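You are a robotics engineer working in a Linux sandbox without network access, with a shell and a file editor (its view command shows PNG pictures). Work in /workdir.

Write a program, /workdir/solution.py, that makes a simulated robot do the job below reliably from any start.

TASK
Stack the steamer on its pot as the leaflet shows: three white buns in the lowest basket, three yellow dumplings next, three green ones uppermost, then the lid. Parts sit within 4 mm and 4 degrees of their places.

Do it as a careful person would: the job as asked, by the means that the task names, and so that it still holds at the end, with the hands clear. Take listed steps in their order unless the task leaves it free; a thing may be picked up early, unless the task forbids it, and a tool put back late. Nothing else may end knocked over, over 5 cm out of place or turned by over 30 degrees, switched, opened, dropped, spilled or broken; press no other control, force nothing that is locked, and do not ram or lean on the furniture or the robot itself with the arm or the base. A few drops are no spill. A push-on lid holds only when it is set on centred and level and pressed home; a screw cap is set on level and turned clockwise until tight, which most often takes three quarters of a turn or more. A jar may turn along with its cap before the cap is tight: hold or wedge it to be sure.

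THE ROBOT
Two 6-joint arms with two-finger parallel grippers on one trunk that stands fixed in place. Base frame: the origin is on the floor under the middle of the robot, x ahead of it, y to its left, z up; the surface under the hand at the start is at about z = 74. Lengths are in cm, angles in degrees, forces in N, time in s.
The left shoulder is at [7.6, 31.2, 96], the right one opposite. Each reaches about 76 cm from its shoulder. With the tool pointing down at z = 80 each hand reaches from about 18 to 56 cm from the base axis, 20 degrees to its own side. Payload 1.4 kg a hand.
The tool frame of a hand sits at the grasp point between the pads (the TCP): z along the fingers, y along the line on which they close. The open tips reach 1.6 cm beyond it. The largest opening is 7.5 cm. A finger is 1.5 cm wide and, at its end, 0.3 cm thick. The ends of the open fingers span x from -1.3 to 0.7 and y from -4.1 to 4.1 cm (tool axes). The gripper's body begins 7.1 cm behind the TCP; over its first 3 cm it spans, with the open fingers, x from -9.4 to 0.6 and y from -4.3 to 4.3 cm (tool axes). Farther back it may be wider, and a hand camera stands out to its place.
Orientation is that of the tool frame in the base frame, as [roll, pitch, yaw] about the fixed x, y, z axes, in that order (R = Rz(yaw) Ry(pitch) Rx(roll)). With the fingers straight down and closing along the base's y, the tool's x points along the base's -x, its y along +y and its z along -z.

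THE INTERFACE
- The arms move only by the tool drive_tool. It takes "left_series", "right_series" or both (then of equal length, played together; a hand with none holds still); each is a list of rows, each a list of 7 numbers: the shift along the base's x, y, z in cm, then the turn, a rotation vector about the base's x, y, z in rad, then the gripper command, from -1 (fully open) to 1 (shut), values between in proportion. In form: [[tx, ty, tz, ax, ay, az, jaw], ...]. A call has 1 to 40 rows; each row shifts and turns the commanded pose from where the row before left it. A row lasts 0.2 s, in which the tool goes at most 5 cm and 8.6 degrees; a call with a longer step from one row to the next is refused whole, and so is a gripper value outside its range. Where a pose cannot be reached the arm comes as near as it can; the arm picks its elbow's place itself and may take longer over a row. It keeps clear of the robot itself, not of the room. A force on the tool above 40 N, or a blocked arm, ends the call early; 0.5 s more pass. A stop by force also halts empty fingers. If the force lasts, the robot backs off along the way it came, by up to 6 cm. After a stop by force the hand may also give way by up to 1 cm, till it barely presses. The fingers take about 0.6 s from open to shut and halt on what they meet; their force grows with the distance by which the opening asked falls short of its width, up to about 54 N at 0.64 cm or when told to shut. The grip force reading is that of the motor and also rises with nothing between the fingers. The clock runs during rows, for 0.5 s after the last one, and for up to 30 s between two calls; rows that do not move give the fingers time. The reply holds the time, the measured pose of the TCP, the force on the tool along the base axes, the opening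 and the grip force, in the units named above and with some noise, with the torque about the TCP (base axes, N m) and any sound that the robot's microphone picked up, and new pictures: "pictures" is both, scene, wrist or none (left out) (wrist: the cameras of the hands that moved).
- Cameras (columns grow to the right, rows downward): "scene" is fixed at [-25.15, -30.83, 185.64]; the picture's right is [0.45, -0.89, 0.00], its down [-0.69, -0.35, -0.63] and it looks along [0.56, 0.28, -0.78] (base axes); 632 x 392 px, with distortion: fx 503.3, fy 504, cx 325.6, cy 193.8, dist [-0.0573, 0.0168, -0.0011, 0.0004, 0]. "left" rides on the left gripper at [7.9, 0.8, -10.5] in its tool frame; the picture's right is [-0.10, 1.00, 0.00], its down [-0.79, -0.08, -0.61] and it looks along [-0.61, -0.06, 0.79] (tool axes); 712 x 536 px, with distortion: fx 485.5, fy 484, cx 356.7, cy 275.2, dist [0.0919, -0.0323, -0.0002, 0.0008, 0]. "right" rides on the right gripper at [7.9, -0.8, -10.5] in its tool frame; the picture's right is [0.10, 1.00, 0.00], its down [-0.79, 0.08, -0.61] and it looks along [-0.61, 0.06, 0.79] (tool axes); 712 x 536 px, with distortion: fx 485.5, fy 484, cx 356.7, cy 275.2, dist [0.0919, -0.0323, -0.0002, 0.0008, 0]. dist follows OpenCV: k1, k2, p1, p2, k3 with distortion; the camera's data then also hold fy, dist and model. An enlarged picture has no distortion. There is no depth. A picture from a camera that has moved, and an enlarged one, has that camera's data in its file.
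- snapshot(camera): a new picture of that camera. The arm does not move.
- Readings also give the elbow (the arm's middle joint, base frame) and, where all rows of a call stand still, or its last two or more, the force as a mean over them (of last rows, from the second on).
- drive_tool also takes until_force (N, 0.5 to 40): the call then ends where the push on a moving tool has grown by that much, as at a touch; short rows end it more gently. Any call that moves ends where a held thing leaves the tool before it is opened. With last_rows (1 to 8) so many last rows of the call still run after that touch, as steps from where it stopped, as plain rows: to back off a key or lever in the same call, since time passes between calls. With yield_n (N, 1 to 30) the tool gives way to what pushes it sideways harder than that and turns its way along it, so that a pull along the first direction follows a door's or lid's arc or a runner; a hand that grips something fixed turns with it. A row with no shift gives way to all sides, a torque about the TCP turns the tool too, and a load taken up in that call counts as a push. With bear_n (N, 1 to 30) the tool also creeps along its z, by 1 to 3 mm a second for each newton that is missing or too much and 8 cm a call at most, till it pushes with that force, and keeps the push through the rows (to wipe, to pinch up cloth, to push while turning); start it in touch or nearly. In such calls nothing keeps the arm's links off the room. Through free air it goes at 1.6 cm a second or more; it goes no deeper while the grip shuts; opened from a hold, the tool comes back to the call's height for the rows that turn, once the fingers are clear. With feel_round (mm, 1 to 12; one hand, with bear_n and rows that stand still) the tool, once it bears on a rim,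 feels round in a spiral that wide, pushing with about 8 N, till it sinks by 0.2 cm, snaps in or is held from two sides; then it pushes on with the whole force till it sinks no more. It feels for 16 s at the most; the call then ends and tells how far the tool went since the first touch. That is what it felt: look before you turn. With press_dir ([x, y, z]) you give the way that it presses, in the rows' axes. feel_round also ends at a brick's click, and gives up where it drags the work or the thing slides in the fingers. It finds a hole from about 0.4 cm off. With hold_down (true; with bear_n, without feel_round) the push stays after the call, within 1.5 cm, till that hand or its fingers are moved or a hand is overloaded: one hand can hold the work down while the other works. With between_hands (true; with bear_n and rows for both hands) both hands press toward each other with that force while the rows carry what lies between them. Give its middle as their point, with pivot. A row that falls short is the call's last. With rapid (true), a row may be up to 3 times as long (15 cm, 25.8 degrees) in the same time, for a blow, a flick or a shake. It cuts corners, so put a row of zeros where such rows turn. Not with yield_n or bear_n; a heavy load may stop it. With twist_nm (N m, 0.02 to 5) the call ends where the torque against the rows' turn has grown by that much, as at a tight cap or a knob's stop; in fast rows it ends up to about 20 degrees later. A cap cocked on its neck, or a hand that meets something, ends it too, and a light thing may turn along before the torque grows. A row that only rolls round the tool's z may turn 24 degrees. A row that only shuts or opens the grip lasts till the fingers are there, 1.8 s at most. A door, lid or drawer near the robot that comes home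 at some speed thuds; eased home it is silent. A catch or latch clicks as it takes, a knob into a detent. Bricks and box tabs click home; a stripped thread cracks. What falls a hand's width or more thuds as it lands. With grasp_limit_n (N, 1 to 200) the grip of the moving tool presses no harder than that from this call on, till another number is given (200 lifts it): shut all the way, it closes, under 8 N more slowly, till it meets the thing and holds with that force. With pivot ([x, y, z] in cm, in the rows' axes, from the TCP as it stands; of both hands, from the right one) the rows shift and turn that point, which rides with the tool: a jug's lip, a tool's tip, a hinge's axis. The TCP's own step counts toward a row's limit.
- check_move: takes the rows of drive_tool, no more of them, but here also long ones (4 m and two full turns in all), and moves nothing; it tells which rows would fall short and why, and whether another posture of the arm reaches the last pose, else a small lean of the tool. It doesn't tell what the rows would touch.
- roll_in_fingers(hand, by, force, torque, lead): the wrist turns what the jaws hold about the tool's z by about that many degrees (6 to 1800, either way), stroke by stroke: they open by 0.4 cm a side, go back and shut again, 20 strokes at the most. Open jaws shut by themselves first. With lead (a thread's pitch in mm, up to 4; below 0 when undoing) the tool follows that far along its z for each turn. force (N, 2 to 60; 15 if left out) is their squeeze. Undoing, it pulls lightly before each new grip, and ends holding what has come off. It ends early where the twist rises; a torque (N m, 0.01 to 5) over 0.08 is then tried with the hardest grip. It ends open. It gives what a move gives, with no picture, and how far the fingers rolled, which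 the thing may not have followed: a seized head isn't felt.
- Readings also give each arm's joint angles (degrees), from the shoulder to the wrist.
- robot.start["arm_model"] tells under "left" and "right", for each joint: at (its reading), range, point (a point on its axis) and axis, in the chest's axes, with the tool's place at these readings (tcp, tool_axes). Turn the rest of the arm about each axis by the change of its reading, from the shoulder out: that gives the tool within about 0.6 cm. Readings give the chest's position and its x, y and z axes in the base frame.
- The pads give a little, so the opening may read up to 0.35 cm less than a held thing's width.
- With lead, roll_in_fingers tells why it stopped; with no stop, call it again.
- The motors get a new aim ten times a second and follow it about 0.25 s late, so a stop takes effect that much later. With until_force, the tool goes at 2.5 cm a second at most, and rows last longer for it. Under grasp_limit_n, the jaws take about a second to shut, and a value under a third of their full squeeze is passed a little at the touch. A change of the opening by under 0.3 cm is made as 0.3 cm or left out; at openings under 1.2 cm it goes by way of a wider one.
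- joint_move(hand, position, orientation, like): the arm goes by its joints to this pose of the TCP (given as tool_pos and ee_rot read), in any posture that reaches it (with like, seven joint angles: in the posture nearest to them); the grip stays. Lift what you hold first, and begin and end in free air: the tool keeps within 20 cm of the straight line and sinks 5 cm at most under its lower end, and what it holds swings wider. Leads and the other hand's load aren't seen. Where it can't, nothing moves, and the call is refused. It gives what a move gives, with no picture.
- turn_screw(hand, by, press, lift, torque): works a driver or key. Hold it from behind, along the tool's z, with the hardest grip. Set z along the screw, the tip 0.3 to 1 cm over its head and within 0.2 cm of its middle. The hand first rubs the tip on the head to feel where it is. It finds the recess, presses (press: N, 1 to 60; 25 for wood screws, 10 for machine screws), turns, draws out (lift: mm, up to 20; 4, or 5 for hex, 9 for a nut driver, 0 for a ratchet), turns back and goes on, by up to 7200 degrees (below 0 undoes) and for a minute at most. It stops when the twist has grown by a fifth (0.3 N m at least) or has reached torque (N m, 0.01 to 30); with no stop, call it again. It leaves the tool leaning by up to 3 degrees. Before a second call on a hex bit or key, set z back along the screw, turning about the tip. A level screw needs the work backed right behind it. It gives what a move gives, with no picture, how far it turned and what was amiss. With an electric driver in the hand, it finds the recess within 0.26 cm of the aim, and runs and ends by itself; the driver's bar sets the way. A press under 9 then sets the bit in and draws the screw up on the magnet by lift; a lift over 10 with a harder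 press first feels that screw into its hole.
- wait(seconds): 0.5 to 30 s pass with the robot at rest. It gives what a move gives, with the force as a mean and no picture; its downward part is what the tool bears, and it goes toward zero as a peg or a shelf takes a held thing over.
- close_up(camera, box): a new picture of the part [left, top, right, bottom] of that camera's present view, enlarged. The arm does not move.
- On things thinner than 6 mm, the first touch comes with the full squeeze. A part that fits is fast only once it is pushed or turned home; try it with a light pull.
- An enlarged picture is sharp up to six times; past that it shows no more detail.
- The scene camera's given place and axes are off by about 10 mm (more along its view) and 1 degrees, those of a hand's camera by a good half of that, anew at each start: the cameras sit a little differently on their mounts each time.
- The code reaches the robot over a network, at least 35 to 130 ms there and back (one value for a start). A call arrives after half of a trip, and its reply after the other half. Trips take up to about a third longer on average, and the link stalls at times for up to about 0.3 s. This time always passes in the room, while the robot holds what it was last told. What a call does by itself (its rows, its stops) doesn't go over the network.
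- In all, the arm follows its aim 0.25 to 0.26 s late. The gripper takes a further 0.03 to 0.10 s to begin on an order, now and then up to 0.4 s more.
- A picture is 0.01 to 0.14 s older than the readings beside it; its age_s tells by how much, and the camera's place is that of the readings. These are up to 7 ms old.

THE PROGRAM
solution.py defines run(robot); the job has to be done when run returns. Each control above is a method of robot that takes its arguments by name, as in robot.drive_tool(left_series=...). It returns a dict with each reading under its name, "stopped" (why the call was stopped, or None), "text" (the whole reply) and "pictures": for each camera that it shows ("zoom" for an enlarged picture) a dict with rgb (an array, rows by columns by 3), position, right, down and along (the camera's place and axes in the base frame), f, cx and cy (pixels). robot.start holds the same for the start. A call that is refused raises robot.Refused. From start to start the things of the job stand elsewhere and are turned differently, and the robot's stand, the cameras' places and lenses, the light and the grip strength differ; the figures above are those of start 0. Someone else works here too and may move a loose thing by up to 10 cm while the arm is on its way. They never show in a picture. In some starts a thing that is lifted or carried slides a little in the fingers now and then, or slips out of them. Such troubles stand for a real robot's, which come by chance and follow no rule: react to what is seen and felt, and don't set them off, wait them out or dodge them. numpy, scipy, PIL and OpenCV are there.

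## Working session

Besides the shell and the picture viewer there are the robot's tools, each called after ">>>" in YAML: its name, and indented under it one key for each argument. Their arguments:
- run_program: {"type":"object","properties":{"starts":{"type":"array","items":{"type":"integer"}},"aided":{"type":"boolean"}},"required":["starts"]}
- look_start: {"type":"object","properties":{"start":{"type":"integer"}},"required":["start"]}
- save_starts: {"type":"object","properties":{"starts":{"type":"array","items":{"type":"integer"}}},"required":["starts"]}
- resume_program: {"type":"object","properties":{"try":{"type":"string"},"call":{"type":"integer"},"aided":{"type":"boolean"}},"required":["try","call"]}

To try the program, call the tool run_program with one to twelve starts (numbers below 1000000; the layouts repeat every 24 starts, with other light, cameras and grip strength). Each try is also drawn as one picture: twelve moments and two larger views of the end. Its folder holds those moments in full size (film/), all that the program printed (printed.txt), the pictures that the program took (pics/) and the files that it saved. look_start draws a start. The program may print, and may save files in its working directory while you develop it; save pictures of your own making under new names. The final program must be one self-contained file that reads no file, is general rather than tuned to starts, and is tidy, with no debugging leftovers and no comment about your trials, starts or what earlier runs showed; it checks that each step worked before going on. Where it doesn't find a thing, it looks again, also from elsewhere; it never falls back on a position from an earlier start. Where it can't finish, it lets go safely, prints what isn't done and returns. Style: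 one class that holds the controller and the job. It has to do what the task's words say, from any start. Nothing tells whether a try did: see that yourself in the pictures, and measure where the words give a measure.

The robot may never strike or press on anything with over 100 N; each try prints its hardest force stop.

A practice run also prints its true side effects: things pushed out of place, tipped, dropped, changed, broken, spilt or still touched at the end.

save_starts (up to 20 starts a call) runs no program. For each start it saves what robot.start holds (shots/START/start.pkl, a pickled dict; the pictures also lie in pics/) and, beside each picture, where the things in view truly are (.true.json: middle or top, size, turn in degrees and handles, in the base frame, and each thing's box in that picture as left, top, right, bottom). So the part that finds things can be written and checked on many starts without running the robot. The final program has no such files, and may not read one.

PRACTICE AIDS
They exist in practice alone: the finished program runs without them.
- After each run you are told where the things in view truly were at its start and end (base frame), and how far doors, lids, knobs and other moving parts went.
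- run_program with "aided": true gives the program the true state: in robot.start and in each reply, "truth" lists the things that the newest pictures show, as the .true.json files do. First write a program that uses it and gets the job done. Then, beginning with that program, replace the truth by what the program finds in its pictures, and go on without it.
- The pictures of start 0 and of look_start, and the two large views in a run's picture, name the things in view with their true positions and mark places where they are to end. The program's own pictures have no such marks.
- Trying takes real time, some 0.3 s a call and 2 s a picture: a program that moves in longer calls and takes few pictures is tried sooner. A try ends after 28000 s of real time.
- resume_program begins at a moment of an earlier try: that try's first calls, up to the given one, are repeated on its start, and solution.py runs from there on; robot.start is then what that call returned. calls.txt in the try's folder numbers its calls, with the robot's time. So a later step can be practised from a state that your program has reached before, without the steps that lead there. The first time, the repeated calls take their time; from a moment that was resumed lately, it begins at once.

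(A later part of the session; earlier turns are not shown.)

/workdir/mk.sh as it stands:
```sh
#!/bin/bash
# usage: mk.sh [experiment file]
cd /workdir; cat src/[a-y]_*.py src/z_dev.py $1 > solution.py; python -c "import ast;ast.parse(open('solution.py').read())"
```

```bash
cd /workdir; cat src/f_job.py
```

```text
    # ------------------------------------------------------------ surveying
    def survey(self):
        """Look over the table from both sides, learn the arms' errors and find all parts."""
        views = []
        for hand in HANDS:
            self.drive(hand, [inverse(hand, tool_pose(*PARKED[hand]))[0]], 4.0)
        for hand in HANDS:
            for pose in SURVEY[hand]:
                self.drive(hand, [inverse(hand, tool_pose(*pose))[0]], 4.0)
                views.append(self.look(hand))
            self.drive(hand, [inverse(hand, tool_pose(*PARKED[hand]))[0]], 4.0)
        self.take_stock(views)
        self.take_pot(views if self.of_kind("pot") else self.seek("pot"))
        self.recover()
        self.find_board()
        self.homes = [self.place(thing) for thing in self.things if thing.kind in ("basket", "lid")]

    def take_stock(self, views):
        """Go through the views three times: roughly, to find the parts, and to fit all of them together."""
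        def start_over(doubt):
            self.covariance[:len(doubt), :len(doubt)] += doubt
            for hand in HANDS:
                self.learn_fingertips([view for view in views if view.hand == hand])
            for view in views:
                self.enter(view)

        now, first_doubt = self.posture, self.covariance.copy()
        start_over(0 * first_doubt)
        self.rough_in(views)
        start_over(2 * self.covariance)
        for kind, count in PARTS.items():
            self.discover(kind, views, count)
        for thing in self.things:
            self.loosen(thing, 0.7 * np.array(STANDING))
        start_over(0.2 * first_doubt)
        for view in views * 2:
            self.study(view)
        self.assume(now)

    def take_pot(self, views):
        """Make the pot that these views show the base of the stack. The leaflet stands behind it."""
        self.base.thing, now = self.of_kind("pot")[0], self.posture
        self.handles = self.read_handles(views, self.base.thing)
        if self.leaflet is None:
            self.leaflet = frame(self.place(self.base.thing), self.handles * UP) @ frame((0, -LEAFLET_BEHIND, 0))
        before = apply(inv(self.leaflet), [self.place(self.base.thing)])[0, 1]
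        self.leaflet = self.leaflet @ frame((0, min(before - SHAPES["pot"].radius, 0), 0))
        self.assume(now)

    def of_kind(self, kind):
        return [thing for thing in self.things if thing.kind == kind]

    def lose(self, thing):
        """Strike off a thing that is not where it was thought to be."""
        self.last_places[thing.kind] = self.place(thing)
        self.things.remove(thing)
        for slot in (self.base, *self.slots):
            if slot.thing is thing:
                slot.thing = None

    def peer(self, target, steepness, views):
        """Add a view of a place to others, from somewhere else than they were taken, if there is such a post."""
        last = views[-1].hand if views else None
        for hand in sorted(HANDS, key=lambda name: norm(target - shoulder(name)) + 15 * (name == last)):
            with suppress(Setback):
                self.watch(hand, self.viewpoint(hand, target, steepness, unlike=[view.pose[:3, 3] for view in views]))
                views.append(self.look(hand))
                return

    def seek(self, kind):
        """Look for a missing part: round the place where it was, then all over the table. Returns its views."""
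        targets = [(np.array([x, y, TABLE]), steepness, np.inf) for steepness in (60, 80) for x, y in SEARCH_PLACES]
        if kind in self.last_places:
            place = self.last_places.pop(kind)
            below = [self.place(t)[2] for t in self.things if norm((self.place(t) - place)[:2]) < WALL]
            targets[:0] = [(np.array([*place[:2], max(below, default=TABLE) + 2]), 65, 20)] * 3
        views, tried = [], np.full((1, 3), np.inf)
        for target, steepness, reach in targets:
            self.peer(target, steepness, views)
            places = self.free_places(kind, target, reach)
            scores = self.search(kind, views[-8:], places) * (cdist(places, tried).min(1) > 2)
            print("seek", kind, target.round(1), scores.max(initial=0).round(2), len(places) and places[scores.argmax()].round(1))  # DEV
            if scores.max(initial=0) > 0.5:
                tried, close = np.vstack([tried, places[scores.argmax()]]), []
                for steepness in (70, 50, 40, 40) if kind in LAYERS else (60, 50):
                    self.peer(tried[-1] + middle(kind), steepness, close)
                now = self.posture
                found = self.discover(kind, close, 1, tried[-1], 3, RESTS.get(kind, ()))
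                for view in close if found else ():
                    self.study(view)
                self.assume(now)
                if found:
                    return close
                views += close
        raise Impasse(f"a {kind} is not to be found")

    # ------------------------------------------------------------ the leaflet
    def lay_out(self):
        """The leaflet's steps, each a list of slots to fill."""
        def slot(kind, below, offset=(0, 0, 0)):
            lift = 5.8 if kind in LAYERS else FOOT + 3.0
            self.slots.append(Record(kind=kind, below=below, offset=offset, lift=lift, thing=None, tries=0))
            return self.slots[-1]

        steps, below = [], self.base
        for kind in LAYERS:
            below = slot("basket", below)
            steps += [[below], [slot(kind, below, RING * level(angle)) for angle in (-90, 30, 150)]]
        return steps + [[slot("lid", below)]]

    def slot_places(self, slot):
        """Where a slot's part belongs, as told by the part below it and as told by the pot."""
        below = slot.below.thing
        seat = self.place(below) + seat_height(slot.kind, below.kind) * UP
        turn = wrap(self.slat_bearing(below) - self.handles, 180) if below.kind == "basket" else 0
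        bases = frame([seat, (*self.place(self.base.thing)[:2], seat[2])], np.outer(self.handles + np.r_[turn, 0], UP))
        return apply(bases, [slot.offset])[:, 0]

    def slot_pose(self, slot):
        """The pose to aim at: between the two places, as far as the play of a seat allows."""
        near, far = self.slot_places(slot)
        play = np.inf if slot.kind in LAYERS else 0.12
        return frame(near + unit(far - near) * min(0.5 * norm(far - near), play), self.handles * UP)

    def misfit(self, slot):
        """How far a slot's part is off: sideways, in height, in tilt and in the turn of its slats."""
        pose = self.pose(slot.thing)
        off = pose[:3, 3] - self.slot_places(slot)
        turn = wrap(self.slat_bearing(slot.thing) - self.handles, 180) if slot.kind == "basket" else 0
        return np.array([norm(off[:, :2], axis=1).max(), abs(off[0, 2]), np.degrees(norm(pose[:2, 2])), abs(turn)])

    def is_right(self, slot):
        """Whether a placed part is to stay. The limits widen with each new try."""
        limits = np.array(SOFT_LIMITS if slot.kind in LAYERS else LIMITS)
        return (self.misfit(slot) < limits * (0.9 + 0.1 * slot.tries)).all()

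    def seat(self, slot):
        """Learn from a basket's being seated: it is level, at a known height over the part below."""
        def seating(state):
            return (inv(self.pose(slot.below.thing, state)) @ self.pose(slot.thing, state))[..., 2, [0, 1, 3]]

        if slot.kind == "basket":
            height = seat_height(slot.kind, slot.below.kind)
            self.correct(seating, np.array([0, 0, height]), np.diag([0.003, 0.003, 0.02]) ** 2)

    # ------------------------------------------------------------ picking and placing
    def lift_for(self, thing):
        """How far above its grip the hand must be to clear a thing, and the basket that it may lie in."""
        within = any(norm((self.place(thing) - self.place(basket))[:2]) < WALL for basket in self.of_kind("basket"))
        return 5.8 if within and thing.kind in LAYERS else LIFT

    def confirm(self, hand, thing):
        """Look whether a thing and its loose neighbours are still where they were."""
        self.look(hand)
        for other in self.things:
            loose = other is thing or not (self.is_placed(other) or self.riders(other))
            if loose and other.misses and norm(self.place(other) - self.place(thing)) < 15:
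                self.lose(other)
                raise Setback(f"a {other.kind} is no longer where it was")

    def inspect(self, thing, hands):
        """Measure how a thing lies in the hand, where it may have slid."""
        self.loosen(thing, CARRIED)
        seen = [thing in self.look(hand).seen for hand in hands]
        if thing.misses and not any(seen):
            raise Setback(f"the {thing.kind} is not seen in the {thing.hand} hand")

    def pick(self, thing, plan):
        hand, lift, hold = plan.hand, self.lift_for(thing), HOLDS[thing.kind]
        grasp = frame(-self.centre(thing)) @ self.pose(thing) @ plan.grip

        def goal(height):
            return self.over(hand, frame(self.centre(thing)) @ grasp, height)

        self.open(hand, plan.opening)
        self.travel(hand, self.reach(hand, goal(lift)))
        thing.misses = 0
        self.confirm(hand, thing)
        self.settle(hand, goal(lift), ROUGH, tries=3)
        self.arms[hand].retreat = lift
        self.slide(hand, goal(0.9))
        self.confirm(hand, thing)
        self.settle(hand, goal(0), GRASPING, hovering=True)
        self.settle(hand, goal(0), GRASPING)
        if norm(step(self.tool(hand), goal(0))[:3]) > 0.6:
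            self.failures.append(goal(0))
            self.loosen(thing, NUDGED)
            raise Setback(f"the {hand} hand does not get to the {thing.kind}")
        width = self.close(hand, thing.kind)
        print("closed", thing.kind, width, step(self.tool(hand), goal(0)).round(2))  # DEV
        if not hold.widths[0] < width < hold.widths[1]:
            self.failures.append(goal(0))
            self.open(hand, plan.opening)
            self.lose(thing)
            raise Setback(f"the fingers missed the {thing.kind}")
        self.take_up(thing, plan)
        if thing.kind in LAYERS:
            self.look(hand)
        held = self.own_pose(thing)
        self.withdraw(hand)
        if self.posture[hand].opening < width - 0.25:
            self.inspect(thing, (hand,))
            if norm(step(held, self.own_pose(thing))[:3]) > 1:
                raise Setback(f"the {thing.kind} hangs too loosely in the {hand} hand")

    def take_up(self, thing, plan):
        """Hand a thing over to the fingers, which have drawn it to their middle."""
        arm = self.arms[plan.hand]
        for slot in self.slots:
            if slot.thing is thing:
                slot.thing = None
        held = inv(self.tool(plan.hand)) @ self.pose(thing) @ plan.tipping
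        held[1, 3] -= (held @ inv(plan.tipping) @ plan.grip)[1, 3]
        self.reset(thing, held, SLID if thing.kind == "basket" else (0.08, 0.05, 0.08, 2, 2), plan.hand)
        thing.slats_doubt += 4 ** 2
        arm.load = thing
        if thing.kind in LAYERS:
            depth = np.r_[0.06 * (inv(held) @ self.mount(plan.hand))[:3, 3], 0, 0, 0]
            self.forget(arm.errors["illusion"], np.diag(ARM_ERRORS["illusion"][1]) ** 2 + np.outer(depth, depth))

    def put(self, thing, slot, post):
        """Carry the held thing to its slot and let go there, while the other hand watches from its post."""
        hand, observer = thing.hand, OTHER[thing.hand]

        def goal(height):
            return self.over(hand, frame(lead) @ self.slot_pose(slot) @ setting @ inv(self.own_pose(thing)), height)

        def settle(height, tolerance, **options):
            return self.settle(hand, goal(height), tolerance, self.own_pose(thing)[:3, 3], **options)

        def sunk():
            return self.sunk(hand, goal(0), self.own_pose(thing)[:3, 3])

        def lower(leeway):
            for _ in range(3):
                if sunk()[1] > self.posture[hand].joints[1] + 0.3:
                    self.drive(hand, [sunk()], 0.3)
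                landing = self.tool(hand, joints=sunk()) @ self.own_pose(thing)
                if norm(step(self.slot_pose(slot), landing)[:2]) > leeway:
                    break

        def inspect(*hands):
            self.inspect(thing, hands)
            if slot.below.thing.misses and not self.riders(slot.below.thing):
                self.look(observer)
            if slot.below.thing.misses > 1:
                raise Setback(f"the {slot.below.kind} is no longer where it was")

        setting, lead = self.plan_setting(thing, slot), np.zeros(3)
        for _ in range(3):
            self.travel(hand, self.reach(hand, goal(slot.lift + 0.5)))
            post = self.stand_by(observer, slot, goal(0), post)
            inspect(hand, observer)
            setting = self.plan_setting(thing, slot)
            if norm(step(self.tool(hand), goal(slot.lift))) < 10:
                break
        settle(slot.lift, ROUGH)
        self.arms[hand].retreat = slot.lift
        if thing.kind in LAYERS:
            self.slide(hand, goal(1.0))
            settle(0, AIMING, hovering=True)
            gap = self.clearance(hand, sunk()[None], HOLDS[thing.kind].loose)[0]
            setting[2, 3] = min(setting[2, 3] + np.clip(RIM_GAP - gap, 0, DROPS[1]), DROPS[-1])
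            print("   gap %.2f drop %.2f" % (gap, setting[2, 3]))  # DEV
            settle(0, AIMING, hovering=True, tries=3)
            lower(np.inf)
            settle(0, SETTING, tries=3)
        else:
            for _ in range(4):
                self.slide(hand, goal(FOOT + 0.8))
                inspect(observer)
                setting = self.plan_setting(thing, slot)
                settle(0, SEATING, hovering=True)
                lower(0.22)
                self.inspect(thing, (observer,))
                error = step(self.slot_pose(slot), self.pose(thing))
                turn = wrap(self.slat_bearing(thing) - self.handles, 180) if thing.kind == "basket" else 0
                print("seated?", error.round(2), round(turn, 1))  # DEV
                if error[2] < 0.45 and norm(error[:2]) < 0.2 and abs(turn) < 1.5:
                    break
                lead[:2] -= 0.4 * np.clip(error[:2], -0.3, 0.3)
        self.release(hand, self.slot_pose(slot)[2, 3], slot)

    def release(self, hand, height, slot=None):
        """Let go of what a hand holds, which then rests at a height, and draw the hand away."""
        thing = self.arms[hand].load
        self.hand_over(thing, height, slot)
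        joints = self.solve(hand, np.array([self.tool(hand), *self.way_out(hand)]))[0]
        openings = HOLDS[thing.kind].loose + np.array([0.8, 0.4, 0])
        gaps = np.array([self.clearance(hand, joints, opening, thing).min() for opening in openings])
        self.open(hand, openings[np.argmax(gaps > min(gaps[-1] - 0.03, 0.45))])
        print("   release", self.robot.n, gaps.round(2), self.posture[hand].opening)  # DEV
        self.withdraw(hand)

    def hand_over(self, thing, height, slot):
        self.leave(thing, height, (0.15, 0.15, 0.03, 0.5, 0.5) if thing.kind in LAYERS else (0.2, 0.2, 0.25, 2, 2))
        thing.slats_doubt += 2 ** 2
        if slot:
            slot.thing = thing
            slot.tries += 1
            self.loosen(slot.below.thing, (0.04, 0.04, 0, 0, 0))

    def way_out(self, hand):
        """Poses by which empty fingers leave a thing: back along their length, then up."""
        back = self.tool(hand) @ frame((0, 0, -1.5))
        return self.over(hand, back, 1.2), self.over(hand, back, self.arms[hand].retreat)

    def withdraw(self, hand):
        """Take the hand up out of what it is in."""
        arm = self.arms[hand]
        if arm.retreat:
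            poses = [self.over(hand, self.tool(hand), arm.retreat)] if arm.load else self.way_out(hand)
            arm.retreat = 0
            self.slide(hand, *poses)

    def watch(self, hand, post):
        """Bring a hand's camera to a post, with the fingers out of its view."""
        if abs(self.posture[hand].joints - post).max() > 5:
            self.travel(hand, post)
        if self.arms[hand].jaw > -1:
            self.open(hand, FULL_OPENING)

    def stand_by(self, observer, slot, end, post=None):
        """Watch a slot from a post that is clear of the other hand, which lets go there in the pose end."""
        hand = OTHER[observer]
        busy = [self.solve(hand, self.over(hand, end, height))[0] for height in (0, slot.lift + 0.5)]
        if post is None or self.clearance(observer, post[None], FULL_OPENING, other=busy)[0] < 1.5:
            target = self.place(slot.below.thing) + 7 * UP
            post = self.viewpoint(observer, target, 22 if slot.kind in LAYERS else 50, busy)
        self.watch(observer, post)
        return post

    def put_aside(self, hand):
        """Set what a hand holds down at a free home. A dumpling may roll there, so it has to be found anew."""
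        thing = self.arms[hand].load
        pose = self.plan_aside(thing)
        self.travel(hand, self.reach(hand, self.over(hand, pose, LIFT)))
        self.arms[hand].retreat = LIFT
        self.slide(hand, self.over(hand, pose, 0.8))
        self.settle(hand, pose, SETTING)
        self.release(hand, BOARD_TOP if thing.kind in LAYERS else TABLE)
        self.loosen(thing, NUDGED)
        if thing.kind in LAYERS:
            self.lose(thing)

    # ------------------------------------------------------------ the job
    def choose(self, slot):
        """The part for a slot, and the plan for it. One that has strayed into the basket comes first."""
        free = [slot.thing] if slot.thing else [t for t in self.of_kind(slot.kind) if not self.is_placed(t)]
        strays = [thing for thing in free if norm((self.place(thing) - self.place(self.base.thing))[:2]) < WALL]
        options = []
        for thing in sorted(strays or free, key=lambda t: -self.place(t)[1]):
            plan = self.plan(thing, slot)
            options.append((plan.merit, thing, plan))
            if plan.end is None: print("plan stray", thing.kind, self.centre(thing).round(1), plan.hand, round(plan.merit, 2), round(plan.opening, 1), plan.note)  # DEV
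            if plan.end is not None: print("plan", thing.kind, self.place(thing).round(1), plan.hand, round(plan.merit, 2), round(plan.opening, 1),  # DEV
                  "tilt", np.degrees(np.arccos(-plan.end[2, 2])).round(), "incline", np.degrees(np.arcsin(plan.end[2, 1])).round(), "lean", norm(step(np.eye(4), plan.tipping)[3:]).round(),  # DEV
                  "heads", bearing((self.pose(thing) @ plan.grip)[:3, 2]).round(), bearing(plan.end[:3, 2]).round())  # DEV
            if plan.merit > 0.8:
                break
        merit, thing, plan = max(options, key=lambda option: option[0])
        if not np.isfinite(merit):
            raise Setback(f"no hold was found for a {slot.kind}")
        return thing, plan

    def fill(self, slot):
        self.recover()
        thing, plan = self.choose(slot)
        if plan.end is None:
            self.pick(thing, plan)
            self.put_aside(plan.hand)
            raise Setback(f"a stray {thing.kind} had to go back to the board first")
        post = self.stand_by(OTHER[plan.hand], slot, plan.end)
        self.pick(thing, plan)
        self.put(thing, slot, post)

    def review(self, slots):
        """Look at the parts of a step with both cameras, until each has been seen twice."""
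        things = [slot.thing for slot in slots]
        target = np.mean([self.place(thing) for thing in things], 0) + 3 * UP
        hands = sorted(HANDS, key=lambda hand: norm(self.tool(hand)[:3, 3] - target))
        views = []
        for hand in hands * 2:
            with suppress(Setback):
                steepness = 70 if slots[0].kind in LAYERS else 55
                self.watch(hand, self.viewpoint(hand, target, steepness, unlike=[view.pose[:3, 3] for view in views]))
                views.append(self.look(hand))
                for thing in things:
                    if thing.misses and not any(thing in view.seen for view in views):
                        self.loosen(thing, SLID)
                        self.study(views[-1])
            sightings = [sum(thing in view.seen for view in views) for thing in things]
            if min(sightings) >= 2:
                break
        for slot in slots: print("reviewed", slot.kind, self.misfit(slot).round(2), sightings)  # DEV
        for thing, count in zip(things, sightings):
            if not count:
                if thing.misses:
                    self.lose(thing)
                raise Setback(f"the {thing.kind} is not seen at its place")

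    def free_hands(self):
        for hand in HANDS:
            self.withdraw(hand)
            if self.arms[hand].load:
                self.put_aside(hand)

    def recover(self):
        """Get ready for a pick: the hands are free, and all parts are known."""
        self.free_hands()
        for thing in list(self.things):
            if thing.misses > 1 and not self.is_placed(thing) and not self.riders(thing):
                self.lose(thing)
        for kind, count in PARTS.items():
            while len(self.of_kind(kind)) < count:
                views = self.seek(kind)
                if kind == "pot":
                    self.take_pot(views)

    def complete(self, slots):
        """Do one step of the leaflet, and mend it until it is right."""
        for _ in range(8 + 2 * len(slots)):
            try:
                for slot in slots:
                    if not slot.thing:
                        self.fill(slot)
                self.free_hands()
                self.review(slots)
                wrong = [slot for slot in slots if not self.is_right(slot)]
                if not wrong:
                    self.seat(slots[0])
                    return
                for slot in wrong:
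                    self.fill(slot)
            except Setback as setback:
                print(setback)
        raise Impasse(f"the step with the {slots[0].kind} did not succeed")

    def run(self):
        steps, done = self.lay_out(), []
        try:
            self.survey()
            for slots in steps:
                self.complete(slots)
                done += [slot for slot in slots if (self.misfit(slot) < TASK_LIMITS).all()]
        except (Setback, Impasse, self.robot.Refused) as trouble:
            print("Stopped:", trouble)
        try:
            self.free_hands()
            for hand in HANDS:
                self.travel(hand, inverse(hand, tool_pose(*PARKED[hand]))[0])
        except (Setback, self.robot.Refused) as trouble:
            print("The hands are not parked:", trouble)
        undone = [slot.kind for slot in self.slots if slot not in done]
        print("Not in place: " + ", ".join(undone) if undone else "The steamer is stacked.")


def run(robot):
    Steamer(robot).run()
```

```bash
cd /workdir; ./mk.sh && cd dev && cat t25.py | head -40; timeout 400 python t29.py 45 46 2>&1 | tail -8
```

```text
from rep import *
import rep
def case(f):
    d,vs,kind,centre,true=pickle.load(open(f,'rb'))
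    S=Steamer.__new__(Steamer); S.__dict__.update(d); views=[]
    for hand,posture,pic,pose,clear in vs:
        v=S.develop(hand,pic); v.posture,v.pose,v.clear,v.rgb=posture,pose,clear,pic['rgb']; views.append(v)
    return S,views,kind,centre,true
def one(f):
    S,views,kind,centre,true=case(f)
    found=S.discover(kind,views,1,centre,3,RESTS[kind])
    if not found: return f+' NOT FOUND'
    T=lambda g:np.degrees(np.arccos(min(g.pose[2,2],1)))
    G=sorted(S.guesses,key=lambda g:-g.merit); b=G[0]
    other=[g for g in G if g.pose[:3,2]@b.pose[:3,2]<.8][0]
    e=apply(b.pose,[(0,0,SHAPES[kind].height/2)])[0]-true[:3]
    return '%s %-6s true %3.0f | %.2f %3.0f g%+.2f e%s | next %.2f %3.0f/%+4.0f g%+.2f %s'%(f[10:-4].ljust(6),kind,true[3],b.merit,T(b),getattr(b,'gap',0),e.round(1),other.merit,T(other),wrap(bearing(other.pose[:3,2])-bearing(b.pose[:3,2])),getattr(other,'gap',0),'WRONG' if abs(T(b)-true[3])>15 else '')
if __name__=='__main__':
    from multiprocessing import Pool
    with Pool(2) as P:
        for s in P.map(one,sorted(glob.glob('cases/*.pkl')),1): say(s)
035_start45 rot   0.2 sc 0.999 max 0.15sh rms 0.08 n 14 bad 0 | tried 90 seen 90 sup 0.919 odd 2.1 cpu 19
```

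>>> run_program:
  starts: [52,53,54,55,56,57,58,59,60,61,62,63]
  aided: true

```text
start 52: the program ran to its end; ended at 1212 s after 612 calls; force stops 0; side effects: none; picture: runs/036_start52/film.png
truly, at the start (base frame, cm): steamer pot middle [63.3, 3.9, 77.0], turned -135.0 degrees; steamer basket middle [74.6, 38.5, 76.9], turned -140.0 degrees; pork bun middle [59.3, 22.8, 76.9], turned -94.0 degrees; pork bun middle [40.6, 12.2, 76.9], turned 106.0 degrees; pork bun middle [53.6, 16.8, 76.9], turned -14.0 degrees; steamer basket middle [80.6, 17.4, 76.9], turned -122.0 degrees; shumai dumpling middle [35.0, 6.3, 76.8], turned -174.0 degrees; shumai dumpling middle [57.6, 30.0, 76.8], turned -134.0 degrees; shumai dumpling middle [48.0, 10.9, 76.8], turned 66.0 degrees; steamer basket middle [49.0, -12.2, 76.9], turned -95.0 degrees; cabbage dumpling middle [52.0, 24.1, 76.8], turned -54.0 degrees; cabbage dumpling middle [42.3, 4.9, 76.8], turned 146.0 degrees; cabbage dumpling middle [46.3, 18.1, 76.8], turned 26.0 degrees; steamer lid middle [30.2, -7.6, 76.9], turned -135.0 degrees; dumpling board middle [48.5, 16.0, 74.6], turned -134.0 degrees; knurled nut middle [15.7, -44.0, 74.7], turned -135.0 degrees
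truly, at the end (base frame, cm): steamer pot middle [63.3, 3.9, 77.0], turned -135.0 degrees; steamer basket middle [63.2, 4.0, 82.1], turned -135.0 degrees; steamer basket middle [63.3, 4.0, 87.1], turned -135.0 degrees; steamer basket middle [63.4, 3.9, 92.1], turned -135.0 degrees; steamer lid middle [63.3, 4.0, 97.1], turned -39.0 degrees; knurled nut middle [15.7, -44.0, 74.7], turned -135.0 degrees; knurled nut middle [20.5, -48.8, 74.7], turned -135.0 degrees; bearing block middle [16.3, -53.0, 75.6], turned -135.0 degrees; bridge bar middle [9.0, -54.0, 74.6], turned -135.0 degrees; dough ramp middle [17.7, -62.2, 76.9], turned -135.0 degrees; side frame middle [5.1, -57.8, 78.4], turned -135.0 degrees; dumpling board middle [48.6, 16.0, 74.6], turned -134.0 degrees
calls 612 clock 1211.6 cpu 146

start 53: the program ran to its end; ended at 1147 s after 560 calls; force stops 0; side effects: none; picture: runs/036_start53/film.png
truly, at the start (base frame, cm): steamer pot middle [63.3, 3.9, 77.0], turned -135.0 degrees; steamer basket middle [74.8, 38.0, 76.9], turned -137.0 degrees; pork bun middle [60.9, 22.3, 76.9], turned -95.0 degrees; pork bun middle [42.0, 12.3, 76.9], turned 105.0 degrees; pork bun middle [55.1, 16.5, 76.9], turned -15.0 degrees; steamer basket middle [81.3, 19.4, 76.9], turned -113.0 degrees; shumai dumpling middle [36.1, 6.5, 76.8], turned -175.0 degrees; shumai dumpling middle [59.5, 29.6, 76.8], turned -135.0 degrees; shumai dumpling middle [49.2, 10.7, 76.8], turned 65.0 degrees; steamer basket middle [47.8, -13.6, 76.9], turned -71.0 degrees; cabbage dumpling middle [53.6, 23.8, 76.8], turned -55.0 degrees; cabbage dumpling middle [43.4, 5.0, 76.8], turned 145.0 degrees; cabbage dumpling middle [47.8, 18.0, 76.8], turned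 25.0 degrees; steamer lid middle [26.3, -9.2, 76.9], turned -135.0 degrees; dumpling board middle [50.0, 15.8, 74.6], turned -135.0 degrees; knurled nut middle [15.7, -44.0, 74.7], turned -135.0 degrees
truly, at the end (base frame, cm): steamer pot middle [63.3, 3.9, 77.0], turned -135.0 degrees; steamer basket middle [63.4, 4.0, 82.1], turned -135.0 degrees; steamer basket middle [63.4, 3.9, 87.1], turned -135.0 degrees; steamer basket middle [63.3, 3.9, 92.1], turned -135.0 degrees; steamer lid middle [63.4, 3.9, 97.1], turned 174.0 degrees; knurled nut middle [15.7, -44.0, 74.7], turned -135.0 degrees; knurled nut middle [20.5, -48.8, 74.7], turned -135.0 degrees; bearing block middle [16.3, -53.0, 75.6], turned -135.0 degrees; dough ramp middle [17.7, -62.2, 76.9], turned -135.0 degrees; side frame middle [5.1, -57.8, 78.4], turned -135.0 degrees; dumpling board middle [49.9, 16.0, 74.6], turned -136.0 degrees
calls 560 clock 1147.0 cpu 136

start 54: the program ran to its end; ended at 1152 s after 571 calls; force stops 0; side effects: none; picture: runs/036_start54/film.png
truly, at the start (base frame, cm): steamer pot middle [63.3, 3.9, 77.0], turned -135.0 degrees; steamer basket middle [75.3, 39.8, 76.9], turned -130.0 degrees; pork bun middle [61.3, 25.3, 76.9], turned -93.0 degrees; pork bun middle [42.7, 14.7, 76.9], turned 107.0 degrees; pork bun middle [55.7, 19.3, 76.9], turned -13.0 degrees; steamer basket middle [78.6, 17.2, 76.9], turned -137.0 degrees; shumai dumpling middle [37.1, 8.7, 76.8], turned -173.0 degrees; shumai dumpling middle [59.7, 32.5, 76.8], turned -133.0 degrees; shumai dumpling middle [50.1, 13.4, 76.8], turned 67.0 degrees; steamer basket middle [47.6, -13.4, 76.9], turned -113.0 degrees; cabbage dumpling middle [54.0, 26.6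, 76.8], turned -53.0 degrees; cabbage dumpling middle [44.4, 7.4, 76.8], turned 147.0 degrees; cabbage dumpling middle [48.4, 20.6, 76.8], turned 27.0 degrees; steamer lid middle [27.7, -9.8, 76.9], turned -136.0 degrees
truly, at the end (base frame, cm): steamer pot middle [63.3, 3.9, 77.0], turned -135.0 degrees; steamer basket middle [63.2, 3.9, 82.1], turned -135.0 degrees; steamer basket middle [63.3, 3.9, 87.1], turned -135.0 degrees; steamer basket middle [63.3, 3.9, 92.1], turned -135.0 degrees; steamer lid middle [63.2, 3.9, 97.1], turned -178.0 degrees; knurled nut middle [15.7, -44.0, 74.7], turned -135.0 degrees; knurled nut middle [20.5, -48.8, 74.7], turned -135.0 degrees; bearing block middle [16.3, -53.0, 75.6], turned -135.0 degrees; dough ramp middle [17.7, -62.2, 76.9], turned -135.0 degrees; side frame middle [5.1, -57.8, 78.4], turned -135.0 degrees; dumpling board middle [50.7, 18.5, 74.6], turned -133.0 degrees
calls 571 clock 1152.0 cpu 136

start 55: the program ran to its end; ended at 1264 s after 649 calls; force stops 0; side effects: none; picture: runs/036_start55/film.png
truly, at the start (base frame, cm): steamer pot middle [63.3, 3.9, 77.0], turned -135.0 degrees; steamer basket middle [74.2, 38.3, 76.9], turned -129.0 degrees; pork bun middle [61.9, 22.7, 76.9], turned -95.0 degrees; pork bun middle [43.0, 12.6, 76.9], turned 105.0 degrees; pork bun middle [56.1, 16.9, 76.9], turned -15.0 degrees; steamer basket middle [79.4, 18.2, 76.9], turned -115.0 degrees; shumai dumpling middle [37.2, 6.8, 76.8], turned -175.0 degrees; shumai dumpling middle [60.4, 30.0, 76.8], turned -135.0 degrees; shumai dumpling middle [50.3, 11.1, 76.8], turned 65.0 degrees; steamer basket middle [48.6, -15.0, 76.9], turned -88.0 degrees; cabbage dumpling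 middle [54.6, 24.2, 76.8], turned -55.0 degrees; cabbage dumpling middle [44.5, 5.3, 76.8], turned 145.0 degrees; cabbage dumpling middle [48.8, 18.4, 76.8], turned 25.0 degrees; steamer lid middle [29.5, -6.3, 76.9], turned -143.0 degrees; dumpling board middle [51.0, 16.2, 74.6], turned -135.0 degrees
truly, at the end (base frame, cm): steamer pot middle [63.3, 3.9, 77.0], turned -135.0 degrees; steamer basket middle [63.2, 3.9, 82.1], turned -135.0 degrees; steamer basket middle [63.2, 3.9, 87.1], turned -135.0 degrees; steamer basket middle [63.2, 3.8, 92.1], turned -135.0 degrees; steamer lid middle [63.4, 3.8, 97.1], turned -43.0 degrees; dumpling board middle [51.0, 16.2, 74.6], turned -135.0 degrees
calls 649 clock 1263.7 cpu 151

start 56: the program ran to its end; ended at 1308 s after 672 calls; force stops 0; side effects: none; picture: runs/036_start56/film.png
truly, at the start (base frame, cm): steamer pot middle [63.3, 3.9, 77.0], turned -135.0 degrees; steamer basket middle [74.5, 39.6, 76.9], turned -135.0 degrees; pork bun middle [61.6, 23.6, 76.9], turned -95.0 degrees; pork bun middle [42.6, 13.6, 76.9], turned 105.0 degrees; pork bun middle [55.7, 17.8, 76.9], turned -15.0 degrees; steamer basket middle [79.1, 18.8, 76.9], turned -124.0 degrees; shumai dumpling middle [36.8, 7.8, 76.8], turned -175.0 degrees; shumai dumpling middle [60.1, 30.9, 76.8], turned -135.0 degrees; shumai dumpling middle [49.9, 12.1, 76.8], turned 65.0 degrees; steamer basket middle [49.1, -13.2, 76.9], turned -79.0 degrees; cabbage dumpling middle [54.3, 25.1, 76.8], turned -55.0 degrees; cabbage dumpling middle [44.1, 6.3, 76.8], turned 145.0 degrees; cabbage dumpling middle [48.4, 19.3, 76.8], turned 25.0 degrees; steamer lid middle [27.9, -8.4, 76.9], turned -142.0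 degrees; dumpling board middle [50.6, 17.1, 74.6], turned -135.0 degrees
truly, at the end (base frame, cm): steamer pot middle [63.3, 3.9, 77.0], turned -135.0 degrees; steamer basket middle [63.3, 3.9, 82.1], turned -135.0 degrees; steamer basket middle [63.2, 3.9, 87.1], turned -135.0 degrees; steamer basket middle [63.2, 3.9, 92.1], turned -135.0 degrees; steamer lid middle [63.4, 3.9, 97.1], turned 170.0 degrees; knurled nut middle [15.7, -44.0, 74.7], turned -135.0 degrees; knurled nut middle [20.5, -48.8, 74.7], turned -135.0 degrees; bearing block middle [16.3, -53.0, 75.6], turned -135.0 degrees; bridge bar middle [9.0, -54.0, 74.6], turned -135.0 degrees; dough ramp middle [17.7, -62.2, 76.9], turned -135.0 degrees; side frame middle [5.1, -57.8, 78.4], turned -135.0 degrees; dumpling board middle [50.7, 17.1, 74.6], turned -135.0 degrees
calls 672 clock 1308.3 cpu 159

start 57: the program ran to its end; ended at 1146 s after 568 calls; force stops 0; side effects: none; picture: runs/036_start57/film.png
truly, at the start (base frame, cm): steamer pot middle [63.3, 3.9, 77.0], turned -135.0 degrees; steamer basket middle [73.0, 36.3, 76.9], turned -139.0 degrees; pork bun middle [60.7, 22.9, 76.9], turned -96.0 degrees; pork bun middle [41.7, 13.0, 76.9], turned 104.0 degrees; pork bun middle [54.8, 17.2, 76.9], turned -16.0 degrees; steamer basket middle [79.4, 18.2, 76.9], turned -115.0 degrees; shumai dumpling middle [35.8, 7.3, 76.8], turned -176.0 degrees; shumai dumpling middle [59.3, 30.2, 76.8], turned -136.0 degrees; shumai dumpling middle [49.0, 11.5, 76.8], turned 64.0 degrees; steamer basket middle [47.3, -15.7, 76.9], turned -97.0 degrees; cabbage dumpling middle [53.4, 24.5, 76.8], turned -56.0 degrees; cabbage dumpling middle [43.1, 5.7, 76.8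], turned 144.0 degrees; cabbage dumpling middle [47.5, 18.8, 76.8], turned 24.0 degrees; steamer lid middle [27.7, -9.3, 76.9], turned -133.0 degrees; dumpling board middle [49.7, 16.5, 74.6], turned -136.0 degrees; knurled nut middle [15.7, -44.0, 74.7], turned -135.0 degrees
truly, at the end (base frame, cm): steamer pot middle [63.3, 3.9, 77.0], turned -135.0 degrees; steamer basket middle [63.4, 4.1, 82.1], turned -135.0 degrees; steamer basket middle [63.4, 4.0, 87.1], turned -135.0 degrees; steamer basket middle [63.3, 3.9, 92.1], turned -135.0 degrees; steamer lid middle [63.2, 4.0, 97.1], turned 148.0 degrees; knurled nut middle [15.7, -44.0, 74.7], turned -135.0 degrees; bearing block middle [16.3, -53.0, 75.6], turned -135.0 degrees; bridge bar middle [9.0, -54.0, 74.6], turned -135.0 degrees; side frame middle [5.1, -57.8, 78.4], turned -135.0 degrees; dumpling board middle [49.7, 16.5, 74.6], turned -136.0 degrees
calls 568 clock 1145.5 cpu 138

start 58: the program ran to its end; ended at 1094 s after 536 calls; force stops 0; side effects: none; picture: runs/036_start58/film.png
truly, at the start (base frame, cm): steamer pot middle [63.3, 3.9, 77.0], turned -135.0 degrees; steamer basket middle [74.5, 40.1, 76.9], turned -136.0 degrees; pork bun middle [61.1, 22.1, 76.9], turned -96.0 degrees; pork bun middle [42.0, 12.5, 76.9], turned 104.0 degrees; pork bun middle [55.2, 16.5, 76.9], turned -16.0 degrees; steamer basket middle [81.1, 21.7, 76.9], turned -133.0 degrees; shumai dumpling middle [36.1, 6.8, 76.8], turned -176.0 degrees; shumai dumpling middle [59.8, 29.5, 76.8], turned -136.0 degrees; shumai dumpling middle [49.2, 10.8, 76.8], turned 64.0 degrees; steamer basket middle [48.9, -13.3, 76.9], turned -97.0 degrees; cabbage dumpling middle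 [53.8, 23.8, 76.8], turned -56.0 degrees; cabbage dumpling middle [43.3, 5.1, 76.8], turned 144.0 degrees; cabbage dumpling middle [47.9, 18.1, 76.8], turned 24.0 degrees; steamer lid middle [29.1, -7.0, 76.9], turned -130.0 degrees; dumpling board middle [50.1, 15.9, 74.6], turned -136.0 degrees
truly, at the end (base frame, cm): steamer pot middle [63.3, 3.9, 77.0], turned -135.0 degrees; steamer basket middle [63.2, 3.9, 82.1], turned -135.0 degrees; steamer basket middle [63.3, 4.0, 87.1], turned -135.0 degrees; steamer basket middle [63.2, 3.9, 92.1], turned -135.0 degrees; steamer lid middle [63.2, 3.9, 97.1], turned 139.0 degrees; knurled nut middle [15.7, -44.0, 74.7], turned -135.0 degrees; knurled nut middle [20.5, -48.8, 74.7], turned -135.0 degrees; dumpling board middle [50.1, 15.9, 74.6], turned -136.0 degrees
calls 536 clock 1094.4 cpu 135

start 59: the program ran to its end; ended at 1111 s after 556 calls; force stops 0; side effects: none; picture: runs/036_start59/film.png
truly, at the start (base frame, cm): steamer pot middle [63.3, 3.9, 77.0], turned -135.0 degrees; steamer basket middle [74.3, 36.7, 76.9], turned -135.0 degrees; pork bun middle [61.2, 24.9, 76.9], turned -92.0 degrees; pork bun middle [42.9, 13.8, 76.9], turned 108.0 degrees; pork bun middle [55.8, 18.8, 76.9], turned -12.0 degrees; steamer basket middle [78.1, 18.5, 76.9], turned -138.0 degrees; shumai dumpling middle [37.5, 7.6, 76.8], turned -172.0 degrees; shumai dumpling middle [59.4, 32.1, 76.8], turned -132.0 degrees; shumai dumpling middle [50.3, 12.7, 76.8], turned 68.0 degrees; steamer basket middle [46.5, -15.9, 76.9], turned -85.0 degrees; cabbage dumpling middle [53.9, 26.0, 76.8], turned -52.0 degrees; cabbage dumpling middle [44.8, 6.6, 76.8], turned 148.0 degrees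; cabbage dumpling middle [48.4, 19.9, 76.8], turned 28.0 degrees; steamer lid middle [29.4, -6.4, 76.9], turned -140.0 degrees; dumpling board middle [50.7, 17.8, 74.6], turned -132.0 degrees
truly, at the end (base frame, cm): steamer pot middle [63.3, 3.9, 77.0], turned -135.0 degrees; steamer basket middle [63.2, 4.0, 82.1], turned -135.0 degrees; steamer basket middle [63.2, 4.0, 87.1], turned -135.0 degrees; steamer basket middle [63.2, 3.9, 92.1], turned -135.0 degrees; steamer lid middle [63.3, 4.1, 97.1], turned 134.0 degrees; knurled nut middle [15.7, -44.0, 74.7], turned -135.0 degrees; knurled nut middle [20.5, -48.8, 74.7], turned -135.0 degrees; bearing block middle [16.3, -53.0, 75.6], turned -135.0 degrees; bridge bar middle [9.0, -54.0, 74.6], turned -135.0 degrees; side frame middle [5.1, -57.8, 78.4], turned -135.0 degrees; dumpling board middle [51.3, 17.3, 74.6], turned -132.0 degrees
calls 556 clock 1110.7 cpu 150

start 60: the program ran to its end; ended at 1912 s after 994 calls; force stops 0; side effects: st bun2 broken; picture: runs/036_start60/film.png
truly, at the start (base frame, cm): steamer pot middle [63.3, 3.9, 77.0], turned -135.0 degrees; steamer basket middle [74.2, 38.4, 76.9], turned -144.0 degrees; pork bun middle [61.2, 23.9, 76.9], turned -96.0 degrees; pork bun middle [42.2, 14.1, 76.9], turned 104.0 degrees; pork bun middle [55.3, 18.2, 76.9], turned -16.0 degrees; steamer basket middle [80.5, 16.2, 76.9], turned -131.0 degrees; shumai dumpling middle [36.3, 8.4, 76.8], turned -176.0 degrees; shumai dumpling middle [59.8, 31.2, 76.8], turned -136.0 degrees; shumai dumpling middle [49.4, 12.5, 76.8], turned 64.0 degrees; steamer basket middle [48.6, -14.2, 76.9], turned -90.0 degrees; cabbage dumpling middle [53.9, 25.5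, 76.8], turned -56.0 degrees; cabbage dumpling middle [43.5, 6.8, 76.8], turned 144.0 degrees; cabbage dumpling middle [48.1, 19.8, 76.8], turned 24.0 degrees; steamer lid middle [29.1, -8.3, 76.9], turned -136.0 degrees; knurled nut middle [20.5, -48.8, 74.7], turned -135.0 degrees; dumpling board middle [50.2, 17.6, 74.6], turned -136.0 degrees
truly, at the end (base frame, cm): steamer pot middle [63.3, 3.9, 77.0], turned -135.0 degrees; steamer basket middle [63.4, 4.1, 82.1], turned -133.0 degrees; steamer basket middle [63.3, 4.0, 87.1], turned -135.0 degrees; steamer basket middle [63.4, 4.1, 92.1], turned -137.0 degrees; steamer lid middle [63.4, 4.1, 97.1], turned 178.0 degrees; knurled nut middle [20.5, -48.8, 74.7], turned -135.0 degrees; dumpling board middle [50.2, 17.6, 74.6], turned -136.0 degrees
calls 994 clock 1911.6 cpu 189

start 61: the program ran to its end; ended at 1043 s after 536 calls; force stops 0; side effects: none; picture: runs/036_start61/film.png
truly, at the start (base frame, cm): steamer pot middle [63.3, 3.9, 77.0], turned -135.0 degrees; steamer basket middle [74.0, 39.0, 76.9], turned -132.0 degrees; pork bun middle [61.8, 24.1, 76.9], turned -96.0 degrees; pork bun middle [42.8, 14.2, 76.9], turned 104.0 degrees; pork bun middle [55.9, 18.4, 76.9], turned -16.0 degrees; steamer basket middle [78.5, 18.2, 76.9], turned -124.0 degrees; shumai dumpling middle [36.9, 8.5, 76.8], turned -176.0 degrees; shumai dumpling middle [60.4, 31.4, 76.8], turned -136.0 degrees; shumai dumpling middle [50.1, 12.6, 76.8], turned 64.0 degrees; steamer basket middle [47.9, -15.7, 76.9], turned -96.0 degrees; cabbage dumpling middle [54.5, 25.7, 76.8], turned -56.0 degrees; cabbage dumpling middle [44.2, 6.9, 76.8], turned 144.0 degrees; cabbage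 dumpling middle [48.7, 19.9, 76.8], turned 24.0 degrees; steamer lid middle [28.0, -8.4, 76.9], turned -140.0 degrees; dumpling board middle [50.8, 17.7, 74.6], turned -136.0 degrees; knurled nut middle [15.7, -44.0, 74.7], turned -135.0 degrees
truly, at the end (base frame, cm): steamer pot middle [63.3, 3.9, 77.0], turned -135.0 degrees; steamer basket middle [63.3, 4.0, 82.1], turned -135.0 degrees; steamer basket middle [63.4, 4.0, 87.1], turned -135.0 degrees; steamer basket middle [63.3, 4.0, 92.1], turned -136.0 degrees; steamer lid middle [63.4, 4.0, 97.1], turned -50.0 degrees; knurled nut middle [15.7, -44.0, 74.7], turned -135.0 degrees; knurled nut middle [20.5, -48.8, 74.7], turned -135.0 degrees; bearing block middle [16.3, -53.0, 75.6], turned -135.0 degrees; dough ramp middle [17.7, -62.2, 76.9], turned -135.0 degrees; side frame middle [5.1, -57.8, 78.4], turned -135.0 degrees; dumpling board middle [51.5, 17.1, 74.6], turned -135.0 degrees
calls 536 clock 1043.3 cpu 133

start 62: the program ran to its end; ended at 1182 s after 593 calls; force stops 0; side effects: none; picture: runs/036_start62/film.png
truly, at the start (base frame, cm): steamer pot middle [63.3, 3.9, 77.0], turned -135.0 degrees; steamer basket middle [72.8, 37.9, 76.9], turned -132.0 degrees; pork bun middle [60.3, 24.0, 76.9], turned -92.0 degrees; pork bun middle [42.0, 12.9, 76.9], turned 108.0 degrees; pork bun middle [54.8, 17.9, 76.9], turned -12.0 degrees; steamer basket middle [79.1, 17.2, 76.9], turned -127.0 degrees; shumai dumpling middle [36.5, 6.8, 76.8], turned -172.0 degrees; shumai dumpling middle [58.5, 31.2, 76.8], turned -132.0 degrees; shumai dumpling middle [49.4, 11.8, 76.8], turned 68.0 degrees; steamer basket middle [47.7, -14.4, 76.9], turned -88.0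 degrees; cabbage dumpling middle [53.0, 25.1, 76.8], turned -52.0 degrees; cabbage dumpling middle [43.9, 5.7, 76.8], turned 148.0 degrees; cabbage dumpling middle [47.5, 19.0, 76.8], turned 28.0 degrees; steamer lid middle [30.4, -6.7, 76.9], turned -139.0 degrees; dumpling board middle [49.8, 17.0, 74.6], turned -132.0 degrees; knurled nut middle [15.7, -44.0, 74.7], turned -135.0 degrees
truly, at the end (base frame, cm): steamer pot middle [63.3, 3.9, 77.0], turned -135.0 degrees; steamer basket middle [63.3, 4.0, 82.1], turned -136.0 degrees; steamer basket middle [63.3, 4.0, 87.1], turned -135.0 degrees; steamer basket middle [63.2, 3.8, 92.1], turned -135.0 degrees; steamer lid middle [63.2, 3.8, 97.1], turned -180.0 degrees; knurled nut middle [15.7, -44.0, 74.7], turned -135.0 degrees; knurled nut middle [20.5, -48.8, 74.7], turned -135.0 degrees; bearing block middle [16.3, -53.0, 75.6], turned -135.0 degrees; bridge bar middle [9.0, -54.0, 74.6], turned -135.0 degrees; dough ramp middle [17.7, -62.2, 76.9], turned -135.0 degrees; side frame middle [5.1, -57.8, 78.4], turned -135.0 degrees; dumpling board middle [49.8, 16.9, 74.6], turned -132.0 degrees
calls 593 clock 1181.5 cpu 135

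start 63: the program ran to its end; ended at 1164 s after 589 calls; force stops 0; side effects: st jade0 broken; picture: runs/036_start63/film.png
truly, at the start (base frame, cm): steamer pot middle [63.3, 3.9, 77.0], turned -135.0 degrees; steamer basket middle [74.1, 38.9, 76.9], turned -135.0 degrees; pork bun middle [62.7, 24.4, 76.9], turned -94.0 degrees; pork bun middle [44.0, 14.0, 76.9], turned 106.0 degrees; pork bun middle [57.0, 18.5, 76.9], turned -14.0 degrees; steamer basket middle [79.8, 16.7, 76.9], turned -130.0 degrees; shumai dumpling middle [38.3, 8.1, 76.8], turned -174.0 degrees; shumai dumpling middle [61.1, 31.6, 76.8], turned -134.0 degrees; shumai dumpling middle [51.3, 12.6, 76.8], turned 66.0 degrees; steamer basket middle [49.0, -12.2, 76.9], turned -95.0 degrees; cabbage dumpling middle [55.4, 25.7, 76.8], turned -54.0 degrees; cabbage dumpling middle [45.6, 6.7, 76.8], turned 146.0 degrees; cabbage dumpling middle [49.7, 19.9, 76.8], turned 26.0 degrees; steamer lid middle [31.0, -3.2, 76.9], turned -135.0 degrees
truly, at the end (base frame, cm): steamer pot middle [63.3, 3.9, 77.0], turned -135.0 degrees; steamer basket middle [63.3, 3.9, 82.1], turned -135.0 degrees; steamer basket middle [63.3, 3.9, 87.1], turned -136.0 degrees; steamer basket middle [63.3, 3.8, 92.1], turned -136.0 degrees; steamer lid middle [63.3, 3.9, 97.1], turned -175.0 degrees; knurled nut middle [15.7, -44.0, 74.7], turned -135.0 degrees; knurled nut middle [20.5, -48.8, 74.7], turned -135.0 degrees; bearing block middle [16.3, -53.0, 75.6], turned -135.0 degrees; bridge bar middle [9.0, -54.0, 74.6], turned -135.0 degrees; dough ramp middle [17.7, -62.2, 76.9], turned -135.0 degrees; side frame middle [5.1, -57.8, 78.4], turned -135.0 degrees; dumpling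 board middle [51.9, 17.7, 74.6], turned -134.0 degrees
calls 589 clock 1164.3 cpu 133
```

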